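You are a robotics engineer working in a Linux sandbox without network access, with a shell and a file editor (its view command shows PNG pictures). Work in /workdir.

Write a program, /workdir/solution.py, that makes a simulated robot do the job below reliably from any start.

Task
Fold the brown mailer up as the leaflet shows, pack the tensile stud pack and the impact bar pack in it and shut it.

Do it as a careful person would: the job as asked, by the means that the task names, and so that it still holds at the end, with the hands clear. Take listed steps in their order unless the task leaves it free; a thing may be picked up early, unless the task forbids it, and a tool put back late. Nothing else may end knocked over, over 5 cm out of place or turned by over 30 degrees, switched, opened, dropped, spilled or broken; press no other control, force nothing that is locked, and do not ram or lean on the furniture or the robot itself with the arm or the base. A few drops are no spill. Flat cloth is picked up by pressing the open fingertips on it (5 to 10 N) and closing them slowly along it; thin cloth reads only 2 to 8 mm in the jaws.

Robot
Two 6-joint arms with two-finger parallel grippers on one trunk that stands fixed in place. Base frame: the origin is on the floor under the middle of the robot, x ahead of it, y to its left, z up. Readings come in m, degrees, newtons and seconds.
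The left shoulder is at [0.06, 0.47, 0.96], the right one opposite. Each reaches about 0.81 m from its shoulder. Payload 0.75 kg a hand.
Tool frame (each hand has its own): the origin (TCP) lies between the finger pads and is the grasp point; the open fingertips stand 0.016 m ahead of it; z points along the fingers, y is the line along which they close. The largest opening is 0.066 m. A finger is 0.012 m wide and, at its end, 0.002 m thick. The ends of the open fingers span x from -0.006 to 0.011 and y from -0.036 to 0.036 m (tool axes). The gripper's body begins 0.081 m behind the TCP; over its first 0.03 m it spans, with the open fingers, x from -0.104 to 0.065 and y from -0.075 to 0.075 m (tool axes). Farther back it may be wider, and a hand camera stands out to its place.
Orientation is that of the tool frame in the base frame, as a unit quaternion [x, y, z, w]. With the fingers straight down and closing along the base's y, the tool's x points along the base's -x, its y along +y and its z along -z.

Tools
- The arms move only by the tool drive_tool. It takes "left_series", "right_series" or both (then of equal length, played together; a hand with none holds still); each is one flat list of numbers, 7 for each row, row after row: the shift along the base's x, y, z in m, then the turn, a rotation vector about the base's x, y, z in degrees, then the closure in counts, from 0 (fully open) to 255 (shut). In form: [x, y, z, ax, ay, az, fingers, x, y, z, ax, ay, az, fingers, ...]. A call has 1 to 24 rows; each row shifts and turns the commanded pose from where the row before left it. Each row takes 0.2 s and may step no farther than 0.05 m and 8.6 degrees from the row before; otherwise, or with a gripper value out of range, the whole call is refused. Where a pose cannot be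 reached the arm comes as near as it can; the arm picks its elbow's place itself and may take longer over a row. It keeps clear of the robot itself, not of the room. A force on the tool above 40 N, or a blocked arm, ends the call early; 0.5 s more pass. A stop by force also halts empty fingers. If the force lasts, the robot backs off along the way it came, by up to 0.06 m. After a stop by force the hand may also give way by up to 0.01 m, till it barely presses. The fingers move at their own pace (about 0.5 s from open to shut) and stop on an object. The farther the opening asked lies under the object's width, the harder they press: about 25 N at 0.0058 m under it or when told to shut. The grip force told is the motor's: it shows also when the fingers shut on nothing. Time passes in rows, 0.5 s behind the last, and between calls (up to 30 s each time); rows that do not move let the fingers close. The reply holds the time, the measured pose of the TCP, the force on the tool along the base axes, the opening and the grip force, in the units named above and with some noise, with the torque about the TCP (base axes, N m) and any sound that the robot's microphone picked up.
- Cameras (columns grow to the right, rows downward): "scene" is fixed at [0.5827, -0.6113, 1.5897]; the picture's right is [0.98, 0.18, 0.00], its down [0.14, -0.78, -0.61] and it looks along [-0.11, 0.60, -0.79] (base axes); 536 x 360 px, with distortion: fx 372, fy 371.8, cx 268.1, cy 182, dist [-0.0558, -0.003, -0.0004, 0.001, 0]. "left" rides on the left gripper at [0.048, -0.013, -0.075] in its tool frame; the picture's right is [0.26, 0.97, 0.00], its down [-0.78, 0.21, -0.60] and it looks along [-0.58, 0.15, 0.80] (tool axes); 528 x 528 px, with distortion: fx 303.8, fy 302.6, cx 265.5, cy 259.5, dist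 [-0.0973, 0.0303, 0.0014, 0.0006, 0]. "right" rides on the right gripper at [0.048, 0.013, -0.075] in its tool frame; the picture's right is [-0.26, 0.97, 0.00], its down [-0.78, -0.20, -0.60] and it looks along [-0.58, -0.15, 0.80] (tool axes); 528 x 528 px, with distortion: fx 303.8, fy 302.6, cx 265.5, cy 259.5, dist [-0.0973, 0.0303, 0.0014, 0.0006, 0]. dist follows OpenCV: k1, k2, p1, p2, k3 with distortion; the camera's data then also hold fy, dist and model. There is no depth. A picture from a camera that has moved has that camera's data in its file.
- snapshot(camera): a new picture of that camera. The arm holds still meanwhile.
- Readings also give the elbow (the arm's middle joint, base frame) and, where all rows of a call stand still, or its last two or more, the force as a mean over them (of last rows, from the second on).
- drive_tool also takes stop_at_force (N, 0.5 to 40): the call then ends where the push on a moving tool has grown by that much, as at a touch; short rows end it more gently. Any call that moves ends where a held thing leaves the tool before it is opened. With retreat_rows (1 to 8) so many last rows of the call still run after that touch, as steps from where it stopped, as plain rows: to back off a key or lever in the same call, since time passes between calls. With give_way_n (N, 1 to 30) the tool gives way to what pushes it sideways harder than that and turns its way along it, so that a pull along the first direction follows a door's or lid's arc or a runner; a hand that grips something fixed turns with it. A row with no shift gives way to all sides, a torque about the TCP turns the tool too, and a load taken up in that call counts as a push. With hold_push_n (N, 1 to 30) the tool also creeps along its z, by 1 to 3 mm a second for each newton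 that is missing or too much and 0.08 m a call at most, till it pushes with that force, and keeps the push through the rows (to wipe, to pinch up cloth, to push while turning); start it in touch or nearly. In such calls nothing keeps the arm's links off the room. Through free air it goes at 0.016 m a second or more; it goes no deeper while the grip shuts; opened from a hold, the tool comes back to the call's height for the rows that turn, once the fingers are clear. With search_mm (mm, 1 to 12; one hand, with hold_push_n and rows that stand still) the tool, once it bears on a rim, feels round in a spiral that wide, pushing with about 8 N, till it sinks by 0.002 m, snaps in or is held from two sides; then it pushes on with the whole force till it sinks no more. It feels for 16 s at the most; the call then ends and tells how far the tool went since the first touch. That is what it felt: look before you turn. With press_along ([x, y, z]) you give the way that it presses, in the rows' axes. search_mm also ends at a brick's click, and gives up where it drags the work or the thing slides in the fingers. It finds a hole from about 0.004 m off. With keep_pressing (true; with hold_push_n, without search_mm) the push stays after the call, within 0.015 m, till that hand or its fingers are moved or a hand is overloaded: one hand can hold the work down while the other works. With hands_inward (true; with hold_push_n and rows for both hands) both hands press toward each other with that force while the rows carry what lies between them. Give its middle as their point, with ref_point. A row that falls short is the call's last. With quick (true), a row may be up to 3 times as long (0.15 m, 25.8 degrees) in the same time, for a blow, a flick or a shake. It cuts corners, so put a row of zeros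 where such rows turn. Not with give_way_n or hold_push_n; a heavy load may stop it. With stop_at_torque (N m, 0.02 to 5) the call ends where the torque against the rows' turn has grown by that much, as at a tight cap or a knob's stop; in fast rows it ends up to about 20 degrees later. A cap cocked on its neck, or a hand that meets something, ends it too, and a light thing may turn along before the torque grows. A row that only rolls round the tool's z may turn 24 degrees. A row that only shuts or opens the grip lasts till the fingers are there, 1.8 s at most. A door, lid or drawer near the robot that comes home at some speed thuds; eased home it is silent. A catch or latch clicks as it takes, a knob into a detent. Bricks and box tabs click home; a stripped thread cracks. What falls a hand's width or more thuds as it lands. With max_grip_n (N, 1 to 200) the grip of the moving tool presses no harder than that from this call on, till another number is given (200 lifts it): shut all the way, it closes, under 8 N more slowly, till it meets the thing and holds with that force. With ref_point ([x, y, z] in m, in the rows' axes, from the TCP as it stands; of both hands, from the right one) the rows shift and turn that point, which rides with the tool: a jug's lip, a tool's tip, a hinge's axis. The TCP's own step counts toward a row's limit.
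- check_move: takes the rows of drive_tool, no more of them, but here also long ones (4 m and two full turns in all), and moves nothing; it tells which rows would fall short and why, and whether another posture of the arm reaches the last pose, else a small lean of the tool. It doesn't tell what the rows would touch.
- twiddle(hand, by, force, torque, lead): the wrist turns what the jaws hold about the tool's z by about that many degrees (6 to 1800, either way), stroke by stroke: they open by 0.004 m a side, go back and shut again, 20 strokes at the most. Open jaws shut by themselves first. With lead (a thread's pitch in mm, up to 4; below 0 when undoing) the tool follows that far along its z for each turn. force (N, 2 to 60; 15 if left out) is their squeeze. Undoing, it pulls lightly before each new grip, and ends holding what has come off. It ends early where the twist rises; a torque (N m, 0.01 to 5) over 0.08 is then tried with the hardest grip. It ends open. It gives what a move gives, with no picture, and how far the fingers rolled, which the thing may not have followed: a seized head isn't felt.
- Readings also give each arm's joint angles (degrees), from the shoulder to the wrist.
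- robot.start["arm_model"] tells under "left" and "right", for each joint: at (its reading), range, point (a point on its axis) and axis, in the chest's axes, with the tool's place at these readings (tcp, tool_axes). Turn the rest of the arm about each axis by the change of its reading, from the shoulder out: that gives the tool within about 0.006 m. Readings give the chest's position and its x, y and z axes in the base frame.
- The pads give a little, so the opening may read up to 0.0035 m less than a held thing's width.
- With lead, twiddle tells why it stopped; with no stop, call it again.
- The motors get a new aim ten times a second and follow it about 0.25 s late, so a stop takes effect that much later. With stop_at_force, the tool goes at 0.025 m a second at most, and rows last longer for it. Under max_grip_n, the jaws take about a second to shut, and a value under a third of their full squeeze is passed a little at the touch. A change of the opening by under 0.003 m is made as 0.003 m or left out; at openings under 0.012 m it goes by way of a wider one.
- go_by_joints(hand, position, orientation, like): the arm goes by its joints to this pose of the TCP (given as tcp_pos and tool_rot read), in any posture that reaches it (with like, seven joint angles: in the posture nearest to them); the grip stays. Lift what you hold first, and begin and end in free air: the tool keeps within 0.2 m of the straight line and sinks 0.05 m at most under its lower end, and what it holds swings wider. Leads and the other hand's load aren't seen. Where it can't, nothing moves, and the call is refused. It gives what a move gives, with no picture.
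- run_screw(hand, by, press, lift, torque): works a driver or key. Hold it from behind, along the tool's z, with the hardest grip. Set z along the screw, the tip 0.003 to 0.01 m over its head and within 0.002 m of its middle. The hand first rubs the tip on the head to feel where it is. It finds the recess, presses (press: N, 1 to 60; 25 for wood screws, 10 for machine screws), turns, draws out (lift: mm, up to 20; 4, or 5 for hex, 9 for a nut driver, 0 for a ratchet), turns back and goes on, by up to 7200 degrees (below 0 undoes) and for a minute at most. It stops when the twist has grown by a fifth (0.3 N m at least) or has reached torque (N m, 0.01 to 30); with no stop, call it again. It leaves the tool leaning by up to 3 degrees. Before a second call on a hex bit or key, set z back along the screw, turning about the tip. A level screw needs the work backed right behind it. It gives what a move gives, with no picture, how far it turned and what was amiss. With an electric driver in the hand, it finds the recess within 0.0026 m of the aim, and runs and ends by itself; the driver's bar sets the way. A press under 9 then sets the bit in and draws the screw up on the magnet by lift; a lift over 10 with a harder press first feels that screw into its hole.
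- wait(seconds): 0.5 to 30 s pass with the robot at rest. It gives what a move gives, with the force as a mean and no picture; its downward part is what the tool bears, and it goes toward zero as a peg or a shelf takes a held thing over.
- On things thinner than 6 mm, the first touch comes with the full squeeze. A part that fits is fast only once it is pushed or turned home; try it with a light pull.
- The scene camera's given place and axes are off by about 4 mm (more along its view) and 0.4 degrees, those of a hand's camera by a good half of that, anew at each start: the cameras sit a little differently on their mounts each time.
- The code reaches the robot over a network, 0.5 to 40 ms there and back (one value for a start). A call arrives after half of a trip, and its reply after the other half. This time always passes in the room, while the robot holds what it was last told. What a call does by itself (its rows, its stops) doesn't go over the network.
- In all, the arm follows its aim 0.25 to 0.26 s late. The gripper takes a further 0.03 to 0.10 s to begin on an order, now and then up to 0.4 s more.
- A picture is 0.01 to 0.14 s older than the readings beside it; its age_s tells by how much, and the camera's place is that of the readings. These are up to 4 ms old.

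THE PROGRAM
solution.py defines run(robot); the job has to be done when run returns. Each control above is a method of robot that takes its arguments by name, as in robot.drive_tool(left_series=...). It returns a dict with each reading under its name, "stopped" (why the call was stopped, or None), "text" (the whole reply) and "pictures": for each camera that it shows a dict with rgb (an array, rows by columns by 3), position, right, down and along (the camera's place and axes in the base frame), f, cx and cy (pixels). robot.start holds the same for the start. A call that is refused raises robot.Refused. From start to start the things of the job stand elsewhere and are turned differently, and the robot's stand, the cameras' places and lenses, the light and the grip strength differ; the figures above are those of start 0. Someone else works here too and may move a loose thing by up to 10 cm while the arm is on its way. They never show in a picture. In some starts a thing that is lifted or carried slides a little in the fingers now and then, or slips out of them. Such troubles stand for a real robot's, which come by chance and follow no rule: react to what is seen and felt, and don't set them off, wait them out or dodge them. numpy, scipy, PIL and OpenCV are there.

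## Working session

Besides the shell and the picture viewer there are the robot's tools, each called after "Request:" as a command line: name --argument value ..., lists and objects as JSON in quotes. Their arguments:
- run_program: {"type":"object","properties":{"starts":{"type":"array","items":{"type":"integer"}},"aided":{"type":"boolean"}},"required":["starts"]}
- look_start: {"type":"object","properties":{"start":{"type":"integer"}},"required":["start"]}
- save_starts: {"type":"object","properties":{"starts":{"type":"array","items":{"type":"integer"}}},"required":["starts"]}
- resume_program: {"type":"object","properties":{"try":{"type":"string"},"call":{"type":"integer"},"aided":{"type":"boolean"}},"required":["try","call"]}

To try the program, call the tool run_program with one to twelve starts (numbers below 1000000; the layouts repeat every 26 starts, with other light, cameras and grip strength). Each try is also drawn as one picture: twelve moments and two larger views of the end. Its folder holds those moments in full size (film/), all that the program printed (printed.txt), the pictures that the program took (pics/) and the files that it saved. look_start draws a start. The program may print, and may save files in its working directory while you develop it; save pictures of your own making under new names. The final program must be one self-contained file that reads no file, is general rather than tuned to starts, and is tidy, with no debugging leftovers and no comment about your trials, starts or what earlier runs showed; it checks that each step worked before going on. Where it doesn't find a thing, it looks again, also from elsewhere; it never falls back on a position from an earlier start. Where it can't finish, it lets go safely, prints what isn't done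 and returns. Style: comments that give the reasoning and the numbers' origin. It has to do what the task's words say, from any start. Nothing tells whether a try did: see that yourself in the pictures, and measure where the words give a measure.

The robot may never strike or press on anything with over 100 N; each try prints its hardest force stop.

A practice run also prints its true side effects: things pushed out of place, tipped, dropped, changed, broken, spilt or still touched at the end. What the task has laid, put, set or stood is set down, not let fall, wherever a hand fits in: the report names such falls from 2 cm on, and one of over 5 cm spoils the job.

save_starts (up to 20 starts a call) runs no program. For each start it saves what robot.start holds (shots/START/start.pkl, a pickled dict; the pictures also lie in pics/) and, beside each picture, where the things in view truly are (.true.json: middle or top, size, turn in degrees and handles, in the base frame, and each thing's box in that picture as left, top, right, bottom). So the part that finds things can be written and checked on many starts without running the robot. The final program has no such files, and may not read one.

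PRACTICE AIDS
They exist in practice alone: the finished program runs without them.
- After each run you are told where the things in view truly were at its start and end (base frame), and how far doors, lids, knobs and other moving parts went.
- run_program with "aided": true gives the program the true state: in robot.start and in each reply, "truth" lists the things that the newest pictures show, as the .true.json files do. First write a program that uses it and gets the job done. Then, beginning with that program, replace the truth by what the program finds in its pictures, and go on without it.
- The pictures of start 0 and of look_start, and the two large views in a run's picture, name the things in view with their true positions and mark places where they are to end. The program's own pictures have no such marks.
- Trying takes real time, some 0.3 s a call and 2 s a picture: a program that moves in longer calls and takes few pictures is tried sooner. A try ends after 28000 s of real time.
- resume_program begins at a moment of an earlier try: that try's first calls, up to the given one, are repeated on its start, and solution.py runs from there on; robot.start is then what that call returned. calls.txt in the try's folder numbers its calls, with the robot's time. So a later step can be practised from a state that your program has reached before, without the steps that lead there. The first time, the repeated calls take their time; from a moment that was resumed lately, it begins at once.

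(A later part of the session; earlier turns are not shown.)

```bash
cd /workdir && for d in runs/1[01]*; do n=${d##*start}; echo "$((n%26)) $d $(tail -1 $d/printed.txt 2>/dev/null | cut -c1-50)"; done | sort -n -s -k1,1 | awk '{l=$1; s=$2; sub(/runs\//,"",s); sub(/_start/,":",s); r=($3=="The")?"ok":"FAIL"; a[l]=a[l]" "s"="r} END{for(i=0;i<26;i++) print i, a[i]}'; sed -n 308,345p src/h_packs.py; cat dev/dry2.py
```

```text
0  107:78=FAIL 108:104=FAIL 113:182=ok
1  100:53=FAIL 108:105=FAIL 113:183=ok
2  100:54=FAIL 106:54=FAIL 108:106=FAIL 113:184=ok
3  100:55=FAIL 102:55=FAIL 103:55=FAIL 104:55=FAIL 108:107=FAIL 109:133=FAIL 113:185=ok
4  100:56=FAIL 108:108=FAIL 109:134=FAIL 110:160=FAIL 113:186=FAIL
5  107:83=FAIL 108:109=FAIL 109:135=FAIL 110:161=FAIL 113:187=ok
6  100:58=FAIL 108:110=FAIL 111:162=FAIL 113:188=ok
7  107:85=FAIL 109:137=FAIL 111:163=ok 113:189=ok
8  100:60=FAIL 101:60=FAIL 108:112=FAIL 111:164=FAIL 115:190=ok
9  100:61=FAIL 105:61=FAIL 109:139=FAIL 111:165=ok 115:191=ok
10  100:62=FAIL 112:166=ok 115:192=ok
11  100:63=FAIL 109:141=FAIL 112:167=ok 115:193=ok
12  107:90=FAIL 112:168=ok 115:194=ok
13  107:91=FAIL 109:143=FAIL 112:169=ok 115:195=ok
14  107:92=FAIL 112:170=ok 115:196=ok
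15  100:67=FAIL 112:171=ok 115:197=ok
16  107:94=FAIL 109:146=FAIL 112:172=ok 115:198=ok
17  100:69=FAIL 112:173=ok 115:199=ok
18  107:96=FAIL 108:122=FAIL 109:148=FAIL 112:174=FAIL 115:200=FAIL
19  107:97=FAIL 112:175=ok 115:201=ok
20  100:72=FAIL 112:176=ok
21  107:99=FAIL 108:125=FAIL 112:177=ok
22  107:100=FAIL 108:126=FAIL 109:152=FAIL 113:178=ok
23  107:101=FAIL 113:179=ok
24  109:154=FAIL 113:180=ok
25  108:129=FAIL 109:155=FAIL 113:181=FAIL 114:181=FAIL
    for stations, speed in ((route[2:4], 20), (route[4:-2], 30), (route[-2:], 60)):
        hand.follow(stations, speed)


class Nudge:
    """A push on one side of a pack near a corner. By the friction under it, the pack turns about a point beyond its
    middle: by `angle`, or less where that would take it farther than `far`."""

    def __init__(self, pack, axis, side, end, angle, far):
        self.normal, along = pack.pose[:3, axis] * side, pack.pose[:3, 1 - axis] * end
        lever = pack.size[1 - axis] / 2 - 11
        radius = norm(pack.size[:2] / 2) ** 2 / lever
        self.point = pack.centre + along * lever + self.normal * pack.size[axis] / 2 + EZ * pack.size[2] / 2
        self.centre, self.angle = pack.centre - along * radius, min(angle, np.degrees(far / radius))
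        self.turn, self.effort = np.cross(self.normal, along) * self.angle, angle / 4

    def motion(self, share=1.):
        return about(self.centre, self.turn * share)

    def way(self, cell):
        return push_way(cell, self.point, self.normal, self.motion, 10, 2)


class Drag:
    """Shut fingers press on a pack's top near its leading rim and draw it along, since they grip it better than the
    board does. This serves where the pack's far side is out of reach."""

    effort, press = 12, 6

    def __init__(self, pack, direction, far):
        lead = min((pack.size[:2] / 2 - 13) / np.maximum(abs(direction @ pack.pose[:3, :2]), .01))
        self.point = pack.centre + direction * lead + EZ * pack.size[2] / 2
        self.direction, self.far = direction, far

    def motion(self, share=1.):
        return shift(self.direction * self.far * share)

    def way(self, cell):
# plans a whole job for ideal arms: python dry2.py LAYOUT...
import sys,pickle,json,os,time,glob,traceback,numpy as np
os.makedirs('/tmp/dry2',exist_ok=True); os.chdir('/tmp/dry2')
exec(compile(''.join(open(f).read() for f in sorted(glob.glob('/workdir/src/*.py'))),'/tmp/dry2/all.py','exec'))
OUT=[]
class Fake:
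    class Refused(Exception): pass
def _drive(s,rows,**k):
    for h in rows: a=s.arms[h]; a.q=a.q_goal.copy()
Cell.drive=_drive; Cell.call=Cell.snapshot=Cell.anchor=Arm.learn=lambda *a,**k:None
def look(cell,ranges=None,hands=HANDS,**k):
    for h in hands: a=cell.arms[h]; a.q=a.q_goal=a.chain.posture(PARK[h]); a.closure=0; a.push=ZERO
glance=check_board=lambda *a:None
def clicked(c): return True
def see_pack(c,P): P.seen=True; P.pose=upright((*P.centre[:2],rest_height(c,P.centre)),yaw_of(P.pose)); look(c,hands=['right'])
def see_at_hand(c,P): c.arms['right'].opening=P.width; return True
Hand.pinch=lambda *a:None
_plan=Hand.plan
def plan(s,*a,**k):
    r=_plan(s,*a,**k)
    if r.cost>60: OUT.append(f'{sys._getframe(1).f_code.co_name}:{r.cost:.0f}')
    return r
Hand.plan=plan
_cm=choose_move
def choose_move(c,p): m=_cm(c,p); OUT.append(f"{m.kind if len(m.route)!=9 else 'drag'}-{m.pack.name[0]}{m.cost:.0f}"); return m
_rec=recover
def recover(c,x): e=sys.exc_info(); OUT.append(f'FAIL({e[1]} {[f.name for f in traceback.extract_tb(e[2])][1:4]})'); _rec(c,x)
_mr=make_room
def make_room(c): _mr(c); OUT.append(f'room{folding_room(c.board):.0f}')
def world(n):
    r=Fake(); r.start=pickle.load(open(f'/workdir/shots/{n%26}/start.pkl','rb')); c=Cell(r); look(c)
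    T={t['name']:t for t in json.load(open(f'/workdir/shots/{n%26}/pics/000_scene.true.json'))['things']}; m=T['brown mailer']
    X=shift([*np.random.default_rng(n).normal(0,4,2),0]); c.box=X@c.lying_at(m['centre'][0]*1000,m['centre'][1]*1000,m['yaw'])
    c.mat=X@pickle.load(open('/workdir/dev/mats.pkl','rb'))[n%26]; x,y,a=pickle.load(open('/workdir/dev/boards.pkl','rb'))[n%26]; c.board=c.board_home=X@upright((x,y,748),a); c.packs=the_packs()
    for P in c.packs: P.pose=X@upright(np.array(T[P.name]['centre'])*1000,T[P.name]['yaw']); P.seen=True
    return c
for n in map(int,sys.argv[1:]):
    OUT.clear(); t=time.time(); c=world(n)
    try:
        for s in steps_of(c):
            if os.environ.get('ONLY')=='ready' and s.needed: break
            carry_out(c,s)
        restore_board(c); end='ok'
    except Setback as e: end=f'STOPPED {s.task}: {e}'
    print(n,end,round(time.time()-t),*OUT,flush=True)
```

```bash
cd /workdir && sed -n 1,330p src/f_folding.py
```

```text
# ----------------------------------------------------------------------------------------------------------------------
# Ways to touch the card. A crease is elastic up to about 13 degrees and keeps about 0.6 of what it is bent beyond,
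# more when it is held for a while; so a wall that is to stand at 85 degrees is folded to 145.
# ----------------------------------------------------------------------------------------------------------------------

def hold_way(spots, lean=45, force=20, **options):
    """Shut fingers come down on the flat card at one of these spots (x, y, cost)."""
    turns = turns_within(lean + 1)
    points = np.repeat([(x, y, SKIN) for x, y, _ in spots], len(turns), 0)
    cost = np.concatenate([(lean_of(turns) / 30) ** 2 + spot[2] for spot in spots])
    return [Waypoint(points, np.tile(turns, (len(spots), 1, 1)), normal=-EZ, cost=cost, back=back,
                     force=-EZ * force * (back == 0), **options) for back in (70, 30, 0)]


def touch_down(hand, point, force):
    hand.to(point + EZ * 6, speed=60, free=True)
    hand.settle()
    hand.to(point, speed=25)
    hand.to(point, -EZ * force, hold=1)


def hold_along(hand, route, force):
    force *= hand.cell.ease ** .5
    hand.arrive(route[:2])
    glance(hand.cell, hand.other.name)
    touch_down(hand, route[-1].point, force)
    hand.cell.holder = hand.name, force


def hold_down(hand, spots, room, force, lean=45, cost=None):
    """Holds the mailer on the mat, clear of the room that the other hand is going to need."""
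    waypoints, other = hold_way(spots, lean, force), hand.other.arm
    if cost:
        waypoints[-1].cost += cost(waypoints[-1])
    avoid = np.vstack([room, swept_balls(other, [(other.goal, other.goal_opening)])])
    hold_along(hand, hand.plan(waypoints, rigid=True, avoid=avoid), force)


def lowest_corner(R, y):
    corners = vec((0, y, 16), (9.5, y, 16))
    return corners[corners @ R[2] < (corners @ R[2]).min() + .3].mean(0)


def jaws(point, out, lean, opening, face=.5, low=True, **options):
    """A waypoint for jaws that open along `out` and lean out that way; the planner may tilt them sideways.

    A positive `face` works with the outer finger's pad, a negative one with the inner finger's back, that far from the
    pad. With `low` it is the fingertip's lowest corner that goes to the point.
    """
    turns, tips, cost = [], [], []
    for tilt in range(-45, 46, 9):
        for flip in (1, -1):
            turns.append(rot(np.cross(EZ, out) * lean) @ rot(out * tilt) @ frame(-EZ, out * flip))
            y = flip * np.sign(face) * (opening / 2 + abs(face))
            tips.append(lowest_corner(turns[-1], y) if low else (TIP[0], y, TIP[2]))
            cost.append((tilt / 30) ** 2)
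    return Waypoint(point, turns, opening, tips, cost=cost, **options)


def pinch_way(cell, name, grasps, states, away, back=(65, 35), opening=36, touch=()):
    """The hand takes a panel by its faces and rides on it through these states (angles, pose of the mailer or None).

    `grasps` holds (point, direction of the fingers, cost) on the flat blank, `away` (back, offset) for the retreat.
    """
    turns = np.array([frame((*along, 0), EZ * flip) for _, along, _ in grasps for flip in (1, -1)])
    points = np.repeat([(*point, 0) for point, _, _ in grasps], 2, 0)
    cost = np.repeat([grasp[2] for grasp in grasps], 2) / len(states)

    def at(angles, box, offset=ZERO, **options):
        T = panel_poses(cell.angles_with(angles))[name]
        return Waypoint(apply(T, points) + offset, T[:3, :3] @ turns, cost=cost, angles=angles, ignore=(name,),
                        touch=touch, box=box, **options)

    return ([at(*states[0], back=d, opening=opening) for d in (*back, 0)] + [at(*state) for state in states]
            + [at(*states[-1], offset, back=d, opening=14) for d, offset in away])


class Edge:
    """A free edge of the flat blank, to be pried up by `top` degrees about a hinge.

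    The finger pushes against the edge with `push` and lifts with `lift`, which its friction of about 0.5 has to bear.
    `fade` lessens the push with the angle. With `insist` the hand makes up for what it has fallen behind.
    """

    def __init__(self, point, out, hinge, top, lift, push, panels, axis=None, fade=((25, 50), (1, .6)), insist=False):
        self.point, self.out, self.hinge = vec(*point, -SKIN), out, vec(*hinge, -SKIN)
        self.axis = np.cross(out, EZ) if axis is None else axis
        self.top, self.lift, self.push, self.panels, self.fade, self.insist = top, lift, push, panels, fade, insist

    def turned(self, angle, offset=ZERO):
        return about(self.hinge + offset, self.axis * angle)

    def way(self):
        beside = self.point + self.out * 9
        return [jaws(point, self.out, 8, OPEN, 1, ignore=self.panels)
                for point in (beside + EZ * 70, beside + EZ * 9, beside, apply(self.turned(self.top), self.point))]


def pry(hand, route, edge):
    """Lifts an edge by friction, with the pad of the outer finger. The crease keeps enough to get under it later."""
    push, out, beside = edge.push * hand.cell.ease, edge.out, edge.point + edge.out * 9
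    hand.arrive(route[:2])
    hand.to(beside - EZ, -EZ * 4, speed=15, hold=1)
    hindered = hand.point[2] < -4.6  # the finger has landed beside the mat, and would push on the mat's edge
    for _ in range(3):
        if hindered:  # it glides just over the mat and comes down next to the card
            glide = EZ * (max(hand.point[2], -SKIN) + 1)
            hand.to(hand.point * LEVEL + glide, ZERO, speed=20)
            hand.to(edge.point * LEVEL + out * 1.5 + glide, speed=20, hold=1)
            hand.to(edge.point + out * 1.5 - EZ, -EZ * 3, speed=15, hold=1)
        hand.to(edge.point * LEVEL + EZ * hand.point[2] - out * 1.5, -out * push - EZ * 3, speed=15, hold=1)
        hindered = (hand.point - edge.point) @ out > 3.5  # in some postures the push wedges the tip on the mat
        if not hindered:
            break
    for _ in range(3):
        if -hand.force @ out < push * .6:
            hand.to(hand.point - out * 2, speed=15, hold=1)
    # The load comes off the mat bit by bit, so that the joints' friction has turned round before the lift.
    start = hand.point
    hand.move(*[Goal(hand.pose_at(start + EZ * rise), EZ * lift - out * push)
                for rise, lift in ((0, -2), (0, -1), (0, 0), (.4, .4), (.8, .8))], hold=1)
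    start = hand.point * LEVEL + start * EZ

    def on_arc(angle, lift=0., loose=0.):
        X = edge.turned(angle, start - edge.point)
        force = X[:3, :3] @ (EZ * lift - out * push * np.interp(angle, *edge.fade))
        return Goal(hand.pose_at(apply(X, start + out * loose)), ZERO if loose else force)

    hand.move(*[on_arc(a, edge.lift * min(1, a / 14)) for a in np.linspace(edge.top / 13, edge.top, 6)], speed=45)
    behind = np.degrees(norm(hand.aim - hand.point) / norm(np.cross(edge.point - edge.hinge, edge.axis)))
    if edge.insist and behind > 4:
        hand.move(on_arc(edge.top + behind, edge.lift * 1.2), speed=45)
    hand.move(on_arc(edge.top - 5, loose=3), on_arc(edge.top * .6, loose=12), speed=25)
    hand.leave((0, 0, 60))


def folding_force(angle, force, out, down):
    """A push square to a wall, with a share of it downward so that the mailer doesn't slide."""
    return unit(arc(ZERO, 1 - down, angle + 90, out) - down * EZ) * force


OVERFOLD = ((139, 6), (144, 9))  # the last angles and forces of an overfold, for planning


def overfold(hand, stations, name, hinge, out, radius, goal, force):
    """Pushes a wall over in steps, each aimed from where the fingertip has got to, and lets the crease set."""
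    def angle():
        d = hand.point - hinge
        return np.degrees(np.arctan2(d[2], d @ out)) - .7

    def push(at, newtons):
        return folding_force(at, newtons, out, np.interp(at, (108, 135), (0, .45)))

    most = 21  # with the joints' friction on top, more would come near the robot's stop at 40 N
    for _ in range(20):
        before = angle()
        if before > goal - 2.5:
            break
        aim = min(before + (10 if before < 125 else 6), goal)
        station = min(stations, key=lambda s: abs(s.angles[name] - aim))
        hand.arm.point = station.tip
        hand.move(Goal(hand.pose_at(arc(hinge, radius, aim + .7, out), station.R), push(aim, force), station.opening),
                  speed=25, hold=1)
        if force >= most and angle() < before + 1:
            break
        force = min(most, force + np.clip((aim - angle()) * .5, .5, 4))
    hand.to(hand.point, push(angle(), force * .85))
    hand.cell.wait(25)


# ----------------------------------------------------------------------------------------------------------------------
# Leaflet, step 2: the back wall. It carries the lid, so it is raised by the far edge of the lid's left wing.
# ----------------------------------------------------------------------------------------------------------------------

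def wing_edge(push=6.2, top=39):
    return Edge((-112, 224.8), heading(109.6), (0, 66), top, 1.8, push, COVER, EX, ((28, 39), (1, .9)))


def raised_wing_edge(back, lid):
    """Where that edge has got to, and its level outward direction."""
    edge = wing_edge()
    return (apply(panel_poses(dict(back=back, lid=lid))[LEFT.wing], edge.point),
            unit(edge.out * (cos(back + lid), 1, 0)))


def heave_way(back, lid):
    """The outer finger hooks under the pried edge and takes the whole cover up to about the vertical."""
    def at(angle, bend, under, offset=ZERO, **options):
        point, out = raised_wing_edge(angle, lid + bend)
        slope = angle + lid + bend
        lean = np.interp(slope, (55, 100), (38, 23))
        return jaws(point - arc(ZERO, under, max(90 - lean, slope), out) + offset, out, lean, OPEN,
                    angles=dict(back=angle, lid=lid + bend), touch=(LEFT.wing,), **options)

    point, out = raised_wing_edge(back, lid)
    under = min(14, point[2] + .5)
    way = [at(back, 0, under, offset) for offset in (out * 9 + EZ * 70, out * 9, -out * 1.5)]
    for angle in np.linspace(back + 6, min(84, 94 - lid), 8):
        bend = min(angle - back, 10)  # the lid's crease bends elastically under the load
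        slope = angle + lid + bend
        way.append(at(angle, bend, np.interp(slope, (15, 45, 85), (under, max(under - 2, 9), 15)),
                      force=arc(ZERO, bend * .15, slope + 90, EY)))
    return way


def heave(hand):
    cell = hand.cell
    route = hand.plan(heave_way(cell.angles['back'], cell.angles['lid']))
    hand.arrive(route[:2])
    slack = 0.  # more than about 4 N along the lid would buckle its crease, so the hand yields outward
    for station in route[2:]:
        slope = station.angles['back'] + station.angles['lid']
        radial, hand.arm.point = arc(ZERO, 1, slope, EY), station.tip
        point = station.point + radial * slack * np.interp(slope, (60, 90), (1, 0))
        hand.move(Goal(hand.pose_at(point, station.R), station.force, station.opening), speed=50)
        slack += max((hand.point - hand.aim) @ radial - 1.5, 0) * .8
    cell.angles['back'] = 36
    hand.follow(route[-2:-7:-1], 70, loaded=False)
    hand.leave((0, 12, 60))
    look(cell, dict(back=(0, 60), lid=(-6, 50)), [hand.name])


BACK_HINGE = vec(-35, BASE_Y, 0)


def back_way(back, lid):
    """Shut fingers raise the cover from behind, slide down it onto the back wall, and fold that over."""
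    def at(point, lean, back_now, lid_now, out=EY, **options):
        return jaws(point, out, lean, 0, -2, angles=dict(back=back_now, lid=lid_now), touch=COVER, **options)

    def on_wing(angle, bend, offset=ZERO, **options):
        point, out = raised_wing_edge(angle, lid + bend)
        slope = angle + lid + bend
        lean = np.interp(slope, (30, 60, 95), (24, 26, 35))
        return at(point - arc(ZERO, 17, max(110 - lean, slope), out) + offset, lean, angle, lid + bend, out, **options)

    def on_wall(angle, lean, lid_now, force):
        return at(arc(BACK_HINGE, 49, angle, EY, SKIN), lean, angle, lid_now, force=force)

    way = [on_wing(back, 0, EY * 10 + EZ * 70), on_wing(back, 0, EY * 10)]
    top = max(78 - lid, back + 4)
    for share in (.25, .5, .75, 1):
        angle = back + (top - back) * share
        way.append(on_wing(angle, 9 * share, force=arc(ZERO, 1.5 * share, angle + lid + 100, EY)))
    for angle, lean, height in (((top + 88) / 2, 43, 60), (88, 45, 41)):
        bent = min(lid + 6, 102 - angle)
        point = outer_face(dict(back=angle, lid=bent), 'lid', BACK_HINGE[0] - 30, LID_Y + height)[0]
        way.append(at(point, lean, angle, bent, force=-EY * 2.5))
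    way += [on_wall(angle, lean, bent, arc(ZERO, force, angle + 90, EY))
            for angle, lean, bent, force in ((92, 45, 0, 4.5), (105, 45, 0, 5), (120, 44, -5, 6.5), (132, 42, -22, 9))]
    way += [on_wall(angle, 42, 104 - angle, folding_force(angle, force + 3, EY, .5)) for angle, force in OVERFOLD]
    retreat = ((0, -25, 45), 42), ((0, 5, 52), 45), ((-20, 30, 110), 40), ((-60, 30, 190), 30)
    return way + [jaws(BACK_HINGE + offset, EY, lean, 0, -2, ignore=COVER) for offset, lean in retreat]


BODY_EDGES = np.float32([box[:3] + box[3:] * u for box in BODY_BOXES for u in grid(*[(-1, 1.1, .5)] * 3)
                         if (abs(u) == 1).sum() > 1])


def lid_stop_cost(waypoint):
    """The lid swings against the holding gripper as the back wall goes over. That should stop it at about 104 degrees,
    far from its crease and by the lid itself rather than a wing: so it ends leaning back, out of the later work."""
    crease = arc(EY * BASE_Y, WALL_HEIGHT, OVERFOLD[-1][0], EY)
    points = BODY_EDGES @ np.float32(np.swapaxes(waypoint.R, 1, 2)) + np.float32(waypoint.T[:, None, :3, 3] - crease)
    x, y, z = np.moveaxis(points, -1, 0)
    radius, angle = np.hypot(y, z), np.degrees(np.arctan2(z, y))
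    any_panel = np.where((abs(x) < np.where(radius < 120, 145, 92)) & (radius < 185), angle, 150).min(1)
    on_lid = np.where((abs(x) < 80) & (radius < 165), angle, 150)
    first = np.arange(len(on_lid)), on_lid.argmin(1)
    return (((on_lid[first] - 104) / 5) ** 2 + (outside(radius[first], 100) / 10) ** 2
            + (outside(on_lid[first] - any_panel, 0, 3) / 2) ** 2)


def raise_back(cell):
    hand = Hand(cell, 'left')
    prying = hand.plan(wing_edge().way(), rigid=True, avoid=())
    later = hand.plan(heave_way(6, 0), avoid=()) + hand.plan(back_way(38, 0), avoid=())[:-4]
    spots = [(x - 20, y, x / 30 + (y + 40) / 25) for x in (0, 30, 60) for y in (-48, -32, -16)]
    hold_down(hand.other, spots, hand.room_for(prying + later), 20, 54, lid_stop_cost)
    pushes = iter((4, 4.7, 5.4, 6.2))

    def pry_wing():
        # A short, firm pry loosens the back crease; the long one has to be light, or the lid's crease buckles.
        pry(hand, prying, wing_edge(top=20))
        pry(hand, prying, wing_edge(next(pushes)))
        cell.angles.update(back=5, lid=-1)
        look(cell, dict(back=(0, 12, 1), lid=(-4, 20, 1)), [hand.name])

    repeat_until(lambda: raised_wing_edge(cell.angles['back'], cell.angles['lid'])[0][2] > 6, pry_wing, 4,
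                 'the lid stays flat')
    repeat_until(lambda: cell.angles['back'] > 18, lambda: heave(hand), 2, 'the back wall stays flat')
    route = hand.plan(back_way(cell.angles['back'], cell.angles['lid']))
    hand.arrive(route[:2])
    for stations, speed in ((route[2:6], 60), (route[6:8], 70), (route[8:10], 70), (route[10:11], 30)):
        hand.follow(stations, speed)
    overfold(hand, route[10:-4], 'back', BACK_HINGE, EY, 49, 146, 5)
    cell.angles.update(back=83, lid=-12)
    hand.follow(route[-4:-2], 60)
    hand.follow(route[-2:], 100, free=True)
    hand.other.leave()
    look(cell, {'back': (0, 100), 'lid': (-40, 70), LEFT.back_ear: (-20, 4), RIGHT.back_ear: (-20, 4)})


# ----------------------------------------------------------------------------------------------------------------------
# Leaflet, step 2: the front wall. It is short and stiff, so it is loosened first, while the blank is easy to slide.
# ----------------------------------------------------------------------------------------------------------------------

FRONT_HEIGHT = FRONT_END - BASE_Y
FRONT_PRY_XS = (75, 40, -40, -75)


def front_edge(x, top=51, push=10):
    return Edge((x, -FRONT_END), -EY, (0, -BASE_Y), top, 3.4, push, ('front',), insist=top < 45)


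def front_way(x, start):
    """The outer finger hooks under the front wall and draws it up and over; the jaws close to stay off the base."""
    hinge, out = vec(x, -BASE_Y, 0), -EY

    def at(point, lean, opening, angle, force=ZERO):
        waypoint = jaws(point, out, lean, opening, angles={'front': angle}, ignore=('front',), force=force)
        # The hand tilts to the right by about 32 degrees, away from the holding hand.
        waypoint.cost = ((np.degrees(np.arcsin(-waypoint.R[:, 0, 2])) - 32) / 30) ** 2
        return waypoint

    edge = arc(hinge, FRONT_HEIGHT, start, out, SKIN)
    below = vec(x, edge[1] - 6, max(edge[2] - 9, 2))
    way = [at(below + EZ * 70, 14, 62, start), at(below, 14, 62, start)]
    # The wall's angle, the hand's lean and opening, how far the finger reaches under, and how much it draws down.
    for angle, lean, opening, under, draw in ((0, 15, 62, 9, 0), (35, 17, 60, 9, 0), (50, 20, 56, 9, 0),
```

```bash
cd /workdir && for d in runs/108_start122 runs/109_start148 runs/112_start174; do echo "## $d"; tail -2 $d/printed.txt | cut -c1-200; cat $d/log.txt $d/printed.txt 2>/dev/null | grep "=====\|FAILED\|  look\|TRUE\|!!" | grep -v "click" | cut -c1-190 | head -48; done
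```

```text
## runs/108_start122
===== ready imp 0
===== ready ten 0
===== loosen 0
FAILED line 1246, in <lambda> line 641, in loosen_front line 735, in need
===== loosen 1
FAILED line 1246, in <lambda> line 641, in loosen_front line 735, in need
===== loosen 2
FAILED line 1246, in <lambda> line 641, in loosen_front line 735, in need
===== loosen 3
FAILED line 1246, in <lambda> line 641, in loosen_front line 735, in need
## runs/109_start148
===== room 0
===== ready imp 0
===== ready ten 0
===== loosen 0
===== back 0
===== front 0
===== earsR 0
===== earsR 1
===== earsL 0
===== sideR 0
===== sideL 0
===== ten 0
===== imp 0
FAILED line 1290, in <lambda> line 1217, in fetch line 1185, in carry line 742, in need
===== imp 1
===== wings 0
===== tuck 0
===== tuck 1
===== tuck 2
FAILED line 1265, in position line 735, in move_box line 742, in need
===== tuck 3
FAILED line 1265, in position line 735, in move_box line 742, in need
## runs/112_start174
Stopped: there is no room for the left hand. Not done: raise the back wall; raise the front wall; fold the right ears in; fold the left ears in; roll the right wall in; roll the left wall in; pack the
  see ten [562. -65. 757.] 53 in box [383.  61.  15.] mat [397. -11.  16.] board [537. -48.  53.] ('TRUE', array([561., -71., 756.]), -127.0, 0)
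  see imp [485.  -7. 757.] 53 in box [288.  49.  15.] mat [303. -23.  16.] board [543. -51.  53.] ('TRUE', array([484., -13., 756.]), -127.0, 0)
  look 84 box [245.6 160.3 -44.6] 
      TRUE [246. 156.] -45.0 tilt 0 
===== make room call 84 t 168
  see ten [563. -66. 757.] 53 in box [385.  62.  15.] mat [399. -10.  16.] board [525. -37.  53.] ('TRUE', array([562., -72., 756.]), -127.0, 0)
  see imp [517. -31. 757.] 58 in box [327.  54.  15.] mat [341. -18.  16.] board [525. -37.  53.] ('TRUE', array([516., -36., 756.]), -122.0, 0)
  look 106 box [245.4 160.  -44.5] 
      TRUE [246. 156.] -45.0 tilt 0 
===== bring the impact bar pack within reach call 106 t 207
  see imp [517. -31. 757.] 58 in box [327.  54.  15.] mat [341. -18.  16.] board [525. -37.  53.] ('TRUE', array([516., -36., 756.]), -122.0, 0)
  see ten [563. -66. 757.] 53 in box [385.  62.  15.] mat [399. -10.  16.] board [525. -37.  53.] ('TRUE', array([562., -72., 756.]), -127.0, 0)
  see imp [ 530. -199.  747.] 0 in box [455. -56.   5.] mat [ 469. -128.    6.] board [525. -37.  53.] ('TRUE', array([ 529., -204.,  748.]), 180.0, 0)
===== bring the tensile stud pack within reach call 138 t 257
  see ten [563. -66. 757.] 53 in box [385.  62.  15.] mat [399. -10.  16.] board [525. -37.  53.] ('TRUE', array([562., -72., 756.]), -127.0, 0)
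  see imp [ 530. -199.  747.] 0 in box [455. -56.   5.] mat [ 469. -128.    6.] board [525. -37.  53.] ('TRUE', array([ 529., -204.,  748.]), 180.0, 0)
  see ten [ 607. -230.  747.] 60 in box [531. -24.   5.] mat [545. -96.   7.] board [525. -37.  53.] ('TRUE', array([ 605., -236.,  748.]), -120.0, 0)
===== loosen the front wall call 169 t 295
  look 194 box [246.4 160.7 -44.6] 
      TRUE [246. 156.] -45.0 tilt 0 
  look 207 box [246.  160.8 -44.6] 
      TRUE [246. 156.] -45.0 tilt 0 
  look 223 box [245.9 161.3 -44.6] 
      TRUE [246. 156.] -45.0 tilt 0 
FAILED 223 the front wall stays flat ['action:3542', 'loosen_front:2085', 'repeat_until:54', 'need:37']
  look 233 box [246.4 159.9 -44.2] 
      TRUE [247. 155.] -45.0 tilt 0 
===== loosen the front wall call 233 t 395
  look 254 box [247.2 160.4 -44.5] 
      TRUE [247. 155.] -44.0 tilt 0 
  look 267 box [247.4 159.9 -44.2] 
      TRUE [247. 155.] -44.0 tilt 0 
  look 280 box [247.4 160.3 -44.1] front=7
      TRUE [248. 155.] -44.0 tilt 0 front wall=9
  look 287 box [246.2 159.6 -44. ] front=10
      TRUE [247. 155.] -44.0 tilt 0 front wall=9
  look 313 box [247.1 149.4 -40.6] front=10
      TRUE [248. 145.] -41.0 tilt 0 front wall=9
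  look 333 box [238.4 136.8 -42.3] front=9
      TRUE [239. 132.] -43.0 tilt 0 front wall=9
  look 359 box [251.3 165.2 -63.4] front=10
      TRUE [252. 160.] -64.0 tilt 0 front wall=9
  look 380 box [254.6 172.1 -56.5] front=9
      TRUE [256. 167.] -57.0 tilt 0 front wall=9
  look 402 box [254.8 173.8 -55.2] front=10
      TRUE [256. 169.] -56.0 tilt 0 front wall=9
===== raise the back wall call 402 t 689
FAILED 402 there is no room for the left hand ['action:3542', 'raise_back:1975', 'plan:1001', 'need:37']
```

```bash
cd /workdir && sed -n 330,440p src/f_folding.py; sed -n '/MARK raise the back wall/,/===== raise the back wall/p' runs/115_start200/log.txt | grep -v "travel\|share" | cut -c1-200
```

```text
    for angle, lean, opening, under, draw in ((0, 15, 62, 9, 0), (35, 17, 60, 9, 0), (50, 20, 56, 9, 0),
                                              (65, 20, 50, 10, .2), (80, 20, 44, 11, .5), (95, 20, 36, 12.5, .6),
                                              (110, 20, 28, 14, .6), (122, 18, 20, 15, .6), (133, 15, 14, 15.5, .5)):
        angle = max(angle, start + 5)
        edge = arc(hinge - EX * max(angle - 80, 0) / 7, FRONT_HEIGHT, angle, out, SKIN)
        force = (arc(ZERO, np.interp(angle, (30, 110), (3.6, 5.2)), max(angle, 40) + 90, out)
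                 - arc(ZERO, 5 * draw, angle, out) - EX * 2 * draw)
        way.append(at(edge - arc(ZERO, under, max(90 - lean, angle), out), lean, opening, angle, force))
    return way + [at(arc(hinge - EX * 8, 44, angle, out, SKIN), 14, 14, angle, folding_force(angle, force, out, .5))
                  for angle, force in OVERFOLD]


FrontPlan = namedtuple('FrontPlan', 'cost x route holding')


def plan_at_front(cell, ways, planner, offsets, ys, extra=()):
    """The best of these ways (by their x) for the right hand, with a holder as nearly in line as there is room for.
    `ys` gives a cost for each y of the holder."""
    best = FrontPlan(np.inf, None, None, None)
    for x, waypoints in ways.items():
        route = planner(cell, 'right', waypoints, avoid=())
        if route.cost < best.cost:
            spots = [(x - offset, y, (offset / 35) ** 2 + ys[y])
                     for offset in offsets for y in ys if abs(x - offset) < 90]
            holding = plan_rigid(cell, 'left', hold_way(spots), Hand(cell, 'right').room_for(route), extra)
            best = min(best, FrontPlan(route.cost + holding.cost, x, route, holding), key=lambda plan: plan.cost)
    return best


def plan_front_pry(cell):
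    ways = {x: front_edge(x).way() for x in FRONT_PRY_XS}
    for x, way in ways.items():
        # Where the edge overhangs the mat the finger gets under it, which is surer than friction.
        if apply(inverse(cell.mat) @ cell.box, (x, -FRONT_END, 0))[1] >= -216:
            way[0].cost = way[0].cost * 8 + 25
    # A holder near the back crease has little leverage against the whole base tipping up.
    return plan_at_front(cell, ways, plan_rigid, (0, 20, 40), {10: 0, 25: .3, 40: 1.5})


def plan_front_sweep(cell):
    swept = [card_points(cell.box, cell.angles_with({'front': angle}), ('front', LEFT.front_ear))
             for angle in range(60, 151, 18)]
    ways = {x: front_way(x, cell.angles['front']) for x in (78, 55, 32)}
    return plan_at_front(cell, ways, plan_turning, (25, 42, 60, 80), {12: 0, 28: 0}, swept)


def loosen_front(cell):
    hand, plan = Hand(cell, 'right'), plan_front_pry(cell)
    need(plan.cost < BLOCKED, 'there is no room at the front wall')
    top = 51 if plate_gap(place_of(cell.box)[None], LEFT.front_ear)[0] > 5 else 36  # its ear may be under the plate
    hold_along(hand.other, plan.holding, 20)
    pushes = iter((10, 12, 14))

    def pry_front():
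        pry(hand, plan.route, front_edge(plan.x, top, next(pushes)))
        cell.angles['front'] = top * .4
        look(cell, dict(front=(0, 30, 1)), [hand.name])

    repeat_until(lambda: cell.angles['front'] > 7, pry_front, 3, 'the front wall stays flat')
    hand.other.leave()
    look(cell)


def raise_front(cell):
    hand, plan = Hand(cell, 'right'), plan_front_sweep(cell)
    need(plan.cost < 1.5 * BLOCKED, 'there is no room at the front wall')
    hold_along(hand.other, plan.holding, 22)
    route = plan.route
    hand.arrive(route[:2])
    for stations, speed in ((route[2:7], 50), (route[7:-2], 35), (route[-2:-1], 25)):
        hand.follow(stations, speed)
    overfold(hand, route[-4:], 'front', vec(plan.x - 8, -BASE_Y, 0), -EY, 44, 145, 8)
    cell.angles['front'] = 85
    hand.follow(route[-3:-9:-1], loaded=False)
    hand.leave((0, -10, 70))
    hand.other.leave()
    look(cell, {'front': (10, 104), LEFT.front_ear: (-24, 4), RIGHT.front_ear: (-24, 4)})


# ----------------------------------------------------------------------------------------------------------------------
# Leaflet, step 3: the ears
# ----------------------------------------------------------------------------------------------------------------------

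def ear_way(cell, side, name):
    """Shut fingers push an ear round to 152 degrees, 43 mm from its crease."""
    start, wall_sign = cell.angles[name], 1 if name == side.back_ear else -1

    def at(angle, gap=0., **options):
        angles, height = {name: angle}, np.interp(angle, (40, 100), (20, 26))
        point, normal = outer_face(cell.angles_with(angles), name, side.sign * (EAR_X + 43),
                                   wall_sign * (BASE_Y + height), gap)
        facing = ANY_TURN[:, :, 2] @ normal  # the fingers should point at the card, so that their tip touches it
        cost = (outside(facing, -.1) / .08) ** 2 if gap else (outside(facing, .2) / .25) ** 2 * (angle < 75)
        return Waypoint(point, normal=normal, angles=angles, force=normal * 1.4 * (not gap), cost=cost, **options)

    pushes = [at(angle, touch=(name,)) for angle in (*np.linspace(start + 12, 146, 8), 152)]
    for push in pushes[1:3]:  # a finger's flank on the ear's upper edge would jam it and turn the whole mailer
        flank = hand_gaps(push.T, 0, card_points(IDENTITY, cell.angles_with(push.angles), (name,)))[0]
        push.cost += (outside(flank, 0) / 1.3) ** 2
    return [at(start, 14 + .3 * max(-start, 0), back=back) for back in (60, 25, 0)] + pushes


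def open_ears(cell, side):
    return [name for name in side.ears if cell.angles[name] < 75]


def fold_ears(cell, side):
    hand, ears = Hand(cell, side.hand), open_ears(cell, side)
    ahead, stations = copy.copy(cell), []
    for name in ears:
        stations += Hand(ahead, side.hand).plan(ear_way(ahead, side, name), avoid=())
MARK raise the back wall call 240 t 396
246 touch_down:1735<slide_blank:2535<position:2612 l [-70.5  29.   10. ] e[-0.5 -1.   0.2] F[2.6 0.8 2.7] w0
247 touch_down:1737<slide_blank:2535<position:2612 l [-71.3  31.    4.7] e[-1.3  1.   0.9] F[-0.2 -1.3 -4.7] w0
248 touch_down:1738<slide_blank:2535<position:2612 l [-71.6  32.2   2.6] e[-1.6  2.2 -1.3] F[ -1.   -1.  -12.1] w0
250 touch_down:1735<slide_blank:2535<position:2612 r [128.3   1.1   8.7] e[0.3 1.1 0.5] F[-0.5  1.  -1.5] w0
251 settle:1059<touch_down:1736<slide_blank:2535 r [128.1   0.7   9.2] e[0.1 0.7 1. ] F[-0.6  1.5 -1.7] w0
252 settle:1059<touch_down:1736<slide_blank:2535 r [128.1   1.    9.1] e[0.1 1.  0.9] F[ 0.4 -1.4  1. ] w0
253 settle:1059<touch_down:1736<slide_blank:2535 r [128.2   1.3   8.6] e[0.2 1.3 0.5] F[-0.  -0.2  0.4] w0
254 touch_down:1737<slide_blank:2535<position:2612 r [128.    0.    2.2] e[-0.   0.   0.1] F[ 0.2 -0.7  0.6] w0
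255 touch_down:1738<slide_blank:2535<position:2612 r [ 1.279e+02 -1.000e-01  1.600e+00] e[-0.1 -0.1 -0.6] F[  0.3  -0.7 -11.6] w0
256 slide_blank:2543<position:2612 l [-72.4  46.5   2.4] e[-2.6 -0.3 -0.1] F[ 1.7  5.9 -4.5] w0 r [124.8  -3.3   1.5] e[ 0.8  0.5 -0.1] F[ -4.   -1.7 -14.6] w0
257 slide_blank:2543<position:2612 l [-71.4  67.2   2.6] e[-2.6  4.   0. ] F[ 5.2  4.4 -4.6] w0 r [119.   -7.1   1.7] e[0.5 0.3 0.1] F[ -4.2  -2.1 -13.9] w0
258 slide_blank:2543<position:2612 l [-68.8  81.4   2.6] e[-1.6  2.4  0.1] F[ 4.9  4.6 -5.3] w0 r [114.4  -9.7   1.7] e[2.7 1.1 0.1] F[ -5.8  -0.2 -18.2] w0
259 slide_blank:2543<position:2612 l [-65.3  97.8   2.5] e[-0.3  3.4 -0. ] F[ 3.9  3.7 -8. ] w0 r [104.5 -13.2   1.7] e[1.  0.6 0.1] F[ -5.5  -0.9 -14.9] w0
260 slide_blank:2547<position:2612 l [-38.3 115.3  65.7] e[ 1.3 -0.1  0.5] F[-0.8 -0.1 -0.8] w0 r [114.8 -17.5  71. ] e[-0.1  0.2  0.2] F[ 0.1 -0.3  0.1] w0
  look 267 box [250.4 157.  -63. ] front=10
271 touch_down:1735<slide_blank:2535<position:2612 l [-130.1   29.5    9. ] e[-2.1 -0.5 -0.5] F[-0.9 -1.  -1. ] w0
272 settle:1059<touch_down:1736<slide_blank:2535 l [-128.9   29.3    8.9] e[-0.9 -0.7 -0.6] F[-0.1  0.3  1.4] w0
273 settle:1059<touch_down:1736<slide_blank:2535 l [-127.4   30.3   10.3] e[0.6 0.3 0.8] F[ 1.3  0.5 -1.9] w0
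274 touch_down:1737<slide_blank:2535<position:2612 l [-128.    30.9    4.2] e[-0.   0.9  0.7] F[ 0.6 -0.6 -3.2] w0
275 touch_down:1738<slide_blank:2535<position:2612 l [-127.9   31.3    3.1] e[ 0.1  1.3 -0.4] F[  0.2  -0.8 -14.2] w0
278 touch_down:1735<slide_blank:2535<position:2612 r [127.3  -0.    6.4] e[-0.7 -0.  -1. ] F[-0.1  0.3 -0.3] w0
279 settle:1059<touch_down:1736<slide_blank:2535 r [128.8  -0.8   5.7] e[ 0.8 -0.8 -1.7] F[-1.   1.3 -0.3] w0
280 settle:1059<touch_down:1736<slide_blank:2535 r [127.3   0.    7.7] e[-0.7  0.   0.3] F[ 0.   0.1 -0.4] w0
281 touch_down:1737<slide_blank:2535<position:2612 r [128.7  -1.    0.8] e[ 0.7 -1.  -0.6] F[-0.2  0.2  0.6] w0
282 touch_down:1738<slide_blank:2535<position:2612 r [128.8  -1.    0.7] e[ 0.8 -1.  -0.7] F[ -0.1   0.  -12.1] w0
283 slide_blank:2543<position:2612 l [-129.6   52.2    2.8] e[-1.2 -0.9 -0.2] F[ 4.   8.2 -1.6] w0 r [122.8  -8.    0.8] e[ 0.8 -0.2  0.1] F[ -3.1  -3.6 -13.9] w0
284 slide_blank:2547<position:2612 l [-109.4   74.4   65. ] e[ 0.3 -2.4 -0.3] F[0.3 2.1 8.4] w0 r [121.5  -6.3  72.1] e[-2.   1.1  1.3] F[ 0.6 -0.5 -1.1] w0
  look 291 box [252.7 163.9 -68.6] front=10
296 touch_down:1735<slide_blank:2535<position:2612 l [-128.    29.6   10.2] e[ 0.  -0.4 -0.3] F[0.9 0.9 0.9] w0
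297 touch_down:1737<slide_blank:2535<position:2612 l [-128.4   30.3    4.9] e[-0.4  0.3  0.3] F[-0.3 -0.5  0.2] w0
298 touch_down:1738<slide_blank:2535<position:2612 l [-128.9   30.     3.1] e[-0.9  0.  -1.4] F[-0.7 -0.5 -9.4] w0
301 touch_down:1735<slide_blank:2535<position:2612 r [129.1  -2.4   7. ] e[ 1.1 -2.4 -0.4] F[ 2.6 -2.5  5. ] w0
302 settle:1059<touch_down:1736<slide_blank:2535 r [128.4  -1.9   5.3] e[ 0.4 -1.9 -2.1] F[-0.2  0.5  1.2] w0
303 settle:1059<touch_down:1736<slide_blank:2535 r [128.2  -0.5   6.8] e[ 0.2 -0.5 -0.6] F[-0.1  0.2  0.3] w0
304 touch_down:1737<slide_blank:2535<position:2612 r [127.7   0.9   1.6] e[-0.3  0.9  0.2] F[ 1.  -1.1  0.9] w0
305 touch_down:1738<slide_blank:2535<position:2612 r [128.    0.7   0.8] e[ 0.   0.7 -0.6] F[  0.2  -0.3 -12.7] w0
306 slide_blank:2543<position:2612 l [-114.4   15.1    3.3] e[0.5 1.4 0.2] F[ -1.4  -7.1 -15.7] w0 r [143.4  -5.9   0.9] e[ 1.1 -1.4  0.2] F[  5.   -1.9 -11.3] w0
307 slide_blank:2543<position:2612 l [-102.2   -2.4    3.5] e[-0.8  0.3  0.3] F[ -1.6  -7.6 -17.8] w0 r [155.8 -10.8   1.1] e[-0.5 -1.7  0.3] F[  4.9  -1.2 -12.9] w0
308 slide_blank:2543<position:2612 l [-88.3 -20.4   3.3] e[-0.7 -1.2  0.2] F[ -0.7  -6.1 -15. ] w0 r [169.8 -15.2   0.9] e[-0.2 -1.6  0.2] F[  4.9  -0.9 -12.9] w0
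309 slide_blank:2543<position:2612 l [-74.5 -36.4   3.4] e[-0.9 -0.8  0.3] F[ -0.1  -6.  -14.8] w0 r [183.5 -19.2   1. ] e[-0.1 -1.   0.2] F[  5.1  -1.1 -12.5] w0
310 slide_blank:2547<position:2612 l [-51.3  -2.7  60. ] e[ 0.1 -0.6  0.1] F[0.2 0.4 0.6] w0 r [182.4 -19.4  69.6] e[-0.6  0.1 -1.4] F[-0.2  0.3  0.2] w0
  look 317 box [235.3 102.5 -59.5] front=9
322 touch_down:1735<slide_blank:2535<position:2612 l [-70.6  29.6  10. ] e[-0.6 -0.4  0.6] F[ 0.1 -0.  -1.3] w0
323 touch_down:1737<slide_blank:2535<position:2612 l [-70.2  29.7   4. ] e[-0.2 -0.3  0.5] F[ 1.5  0.1 -2.2] w0
324 touch_down:1738<slide_blank:2535<position:2612 l [-69.6  30.    3. ] e[ 0.4 -0.  -0.5] F[  1.1   0.6 -10.4] w0
327 touch_down:1735<slide_blank:2535<position:2612 r [128.7  -1.7   6.8] e[ 0.7 -1.7 -0.6] F[ 1.3 -1.9  3.5] w0
328 settle:1059<touch_down:1736<slide_blank:2535 r [128.3  -0.3   6.5] e[ 0.3 -0.3 -0.9] F[-0.6  0.9 -0.5] w0
329 touch_down:1737<slide_blank:2535<position:2612 r [128.5  -0.3   1. ] e[ 0.5 -0.3 -0.4] F[ 1.2 -2.1  3.1] w0
330 touch_down:1738<slide_blank:2535<position:2612 r [ 1.286e+02 -1.000e-01  9.000e-01] e[ 0.6 -0.1 -0.5] F[ 1.3 -2.3 -9.8] w0
331 slide_blank:2543<position:2612 l [-65.1  26.5   3.2] e[-0.7  2.4  0.2] F[  1.8  -4.8 -14.2] w0 r [133.3  -1.1   0.9] e[-0.9 -0.3 -0.1] F[  6.2  -2.6 -11.7] w0
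332 slide_blank:2547<position:2612 l [-51.1  54.7  66.6] e[-0.8  0.3  1. ] F[-1.3 -0.4  0.8] w0 r [131.9  -0.7  71.3] e[-1.1  1.1  0.4] F[ 0.9 -1.4  0.7] w0
  look 338 box [235.4  97.  -58.9] front=10
===== raise the back wall call 338 t 577
```

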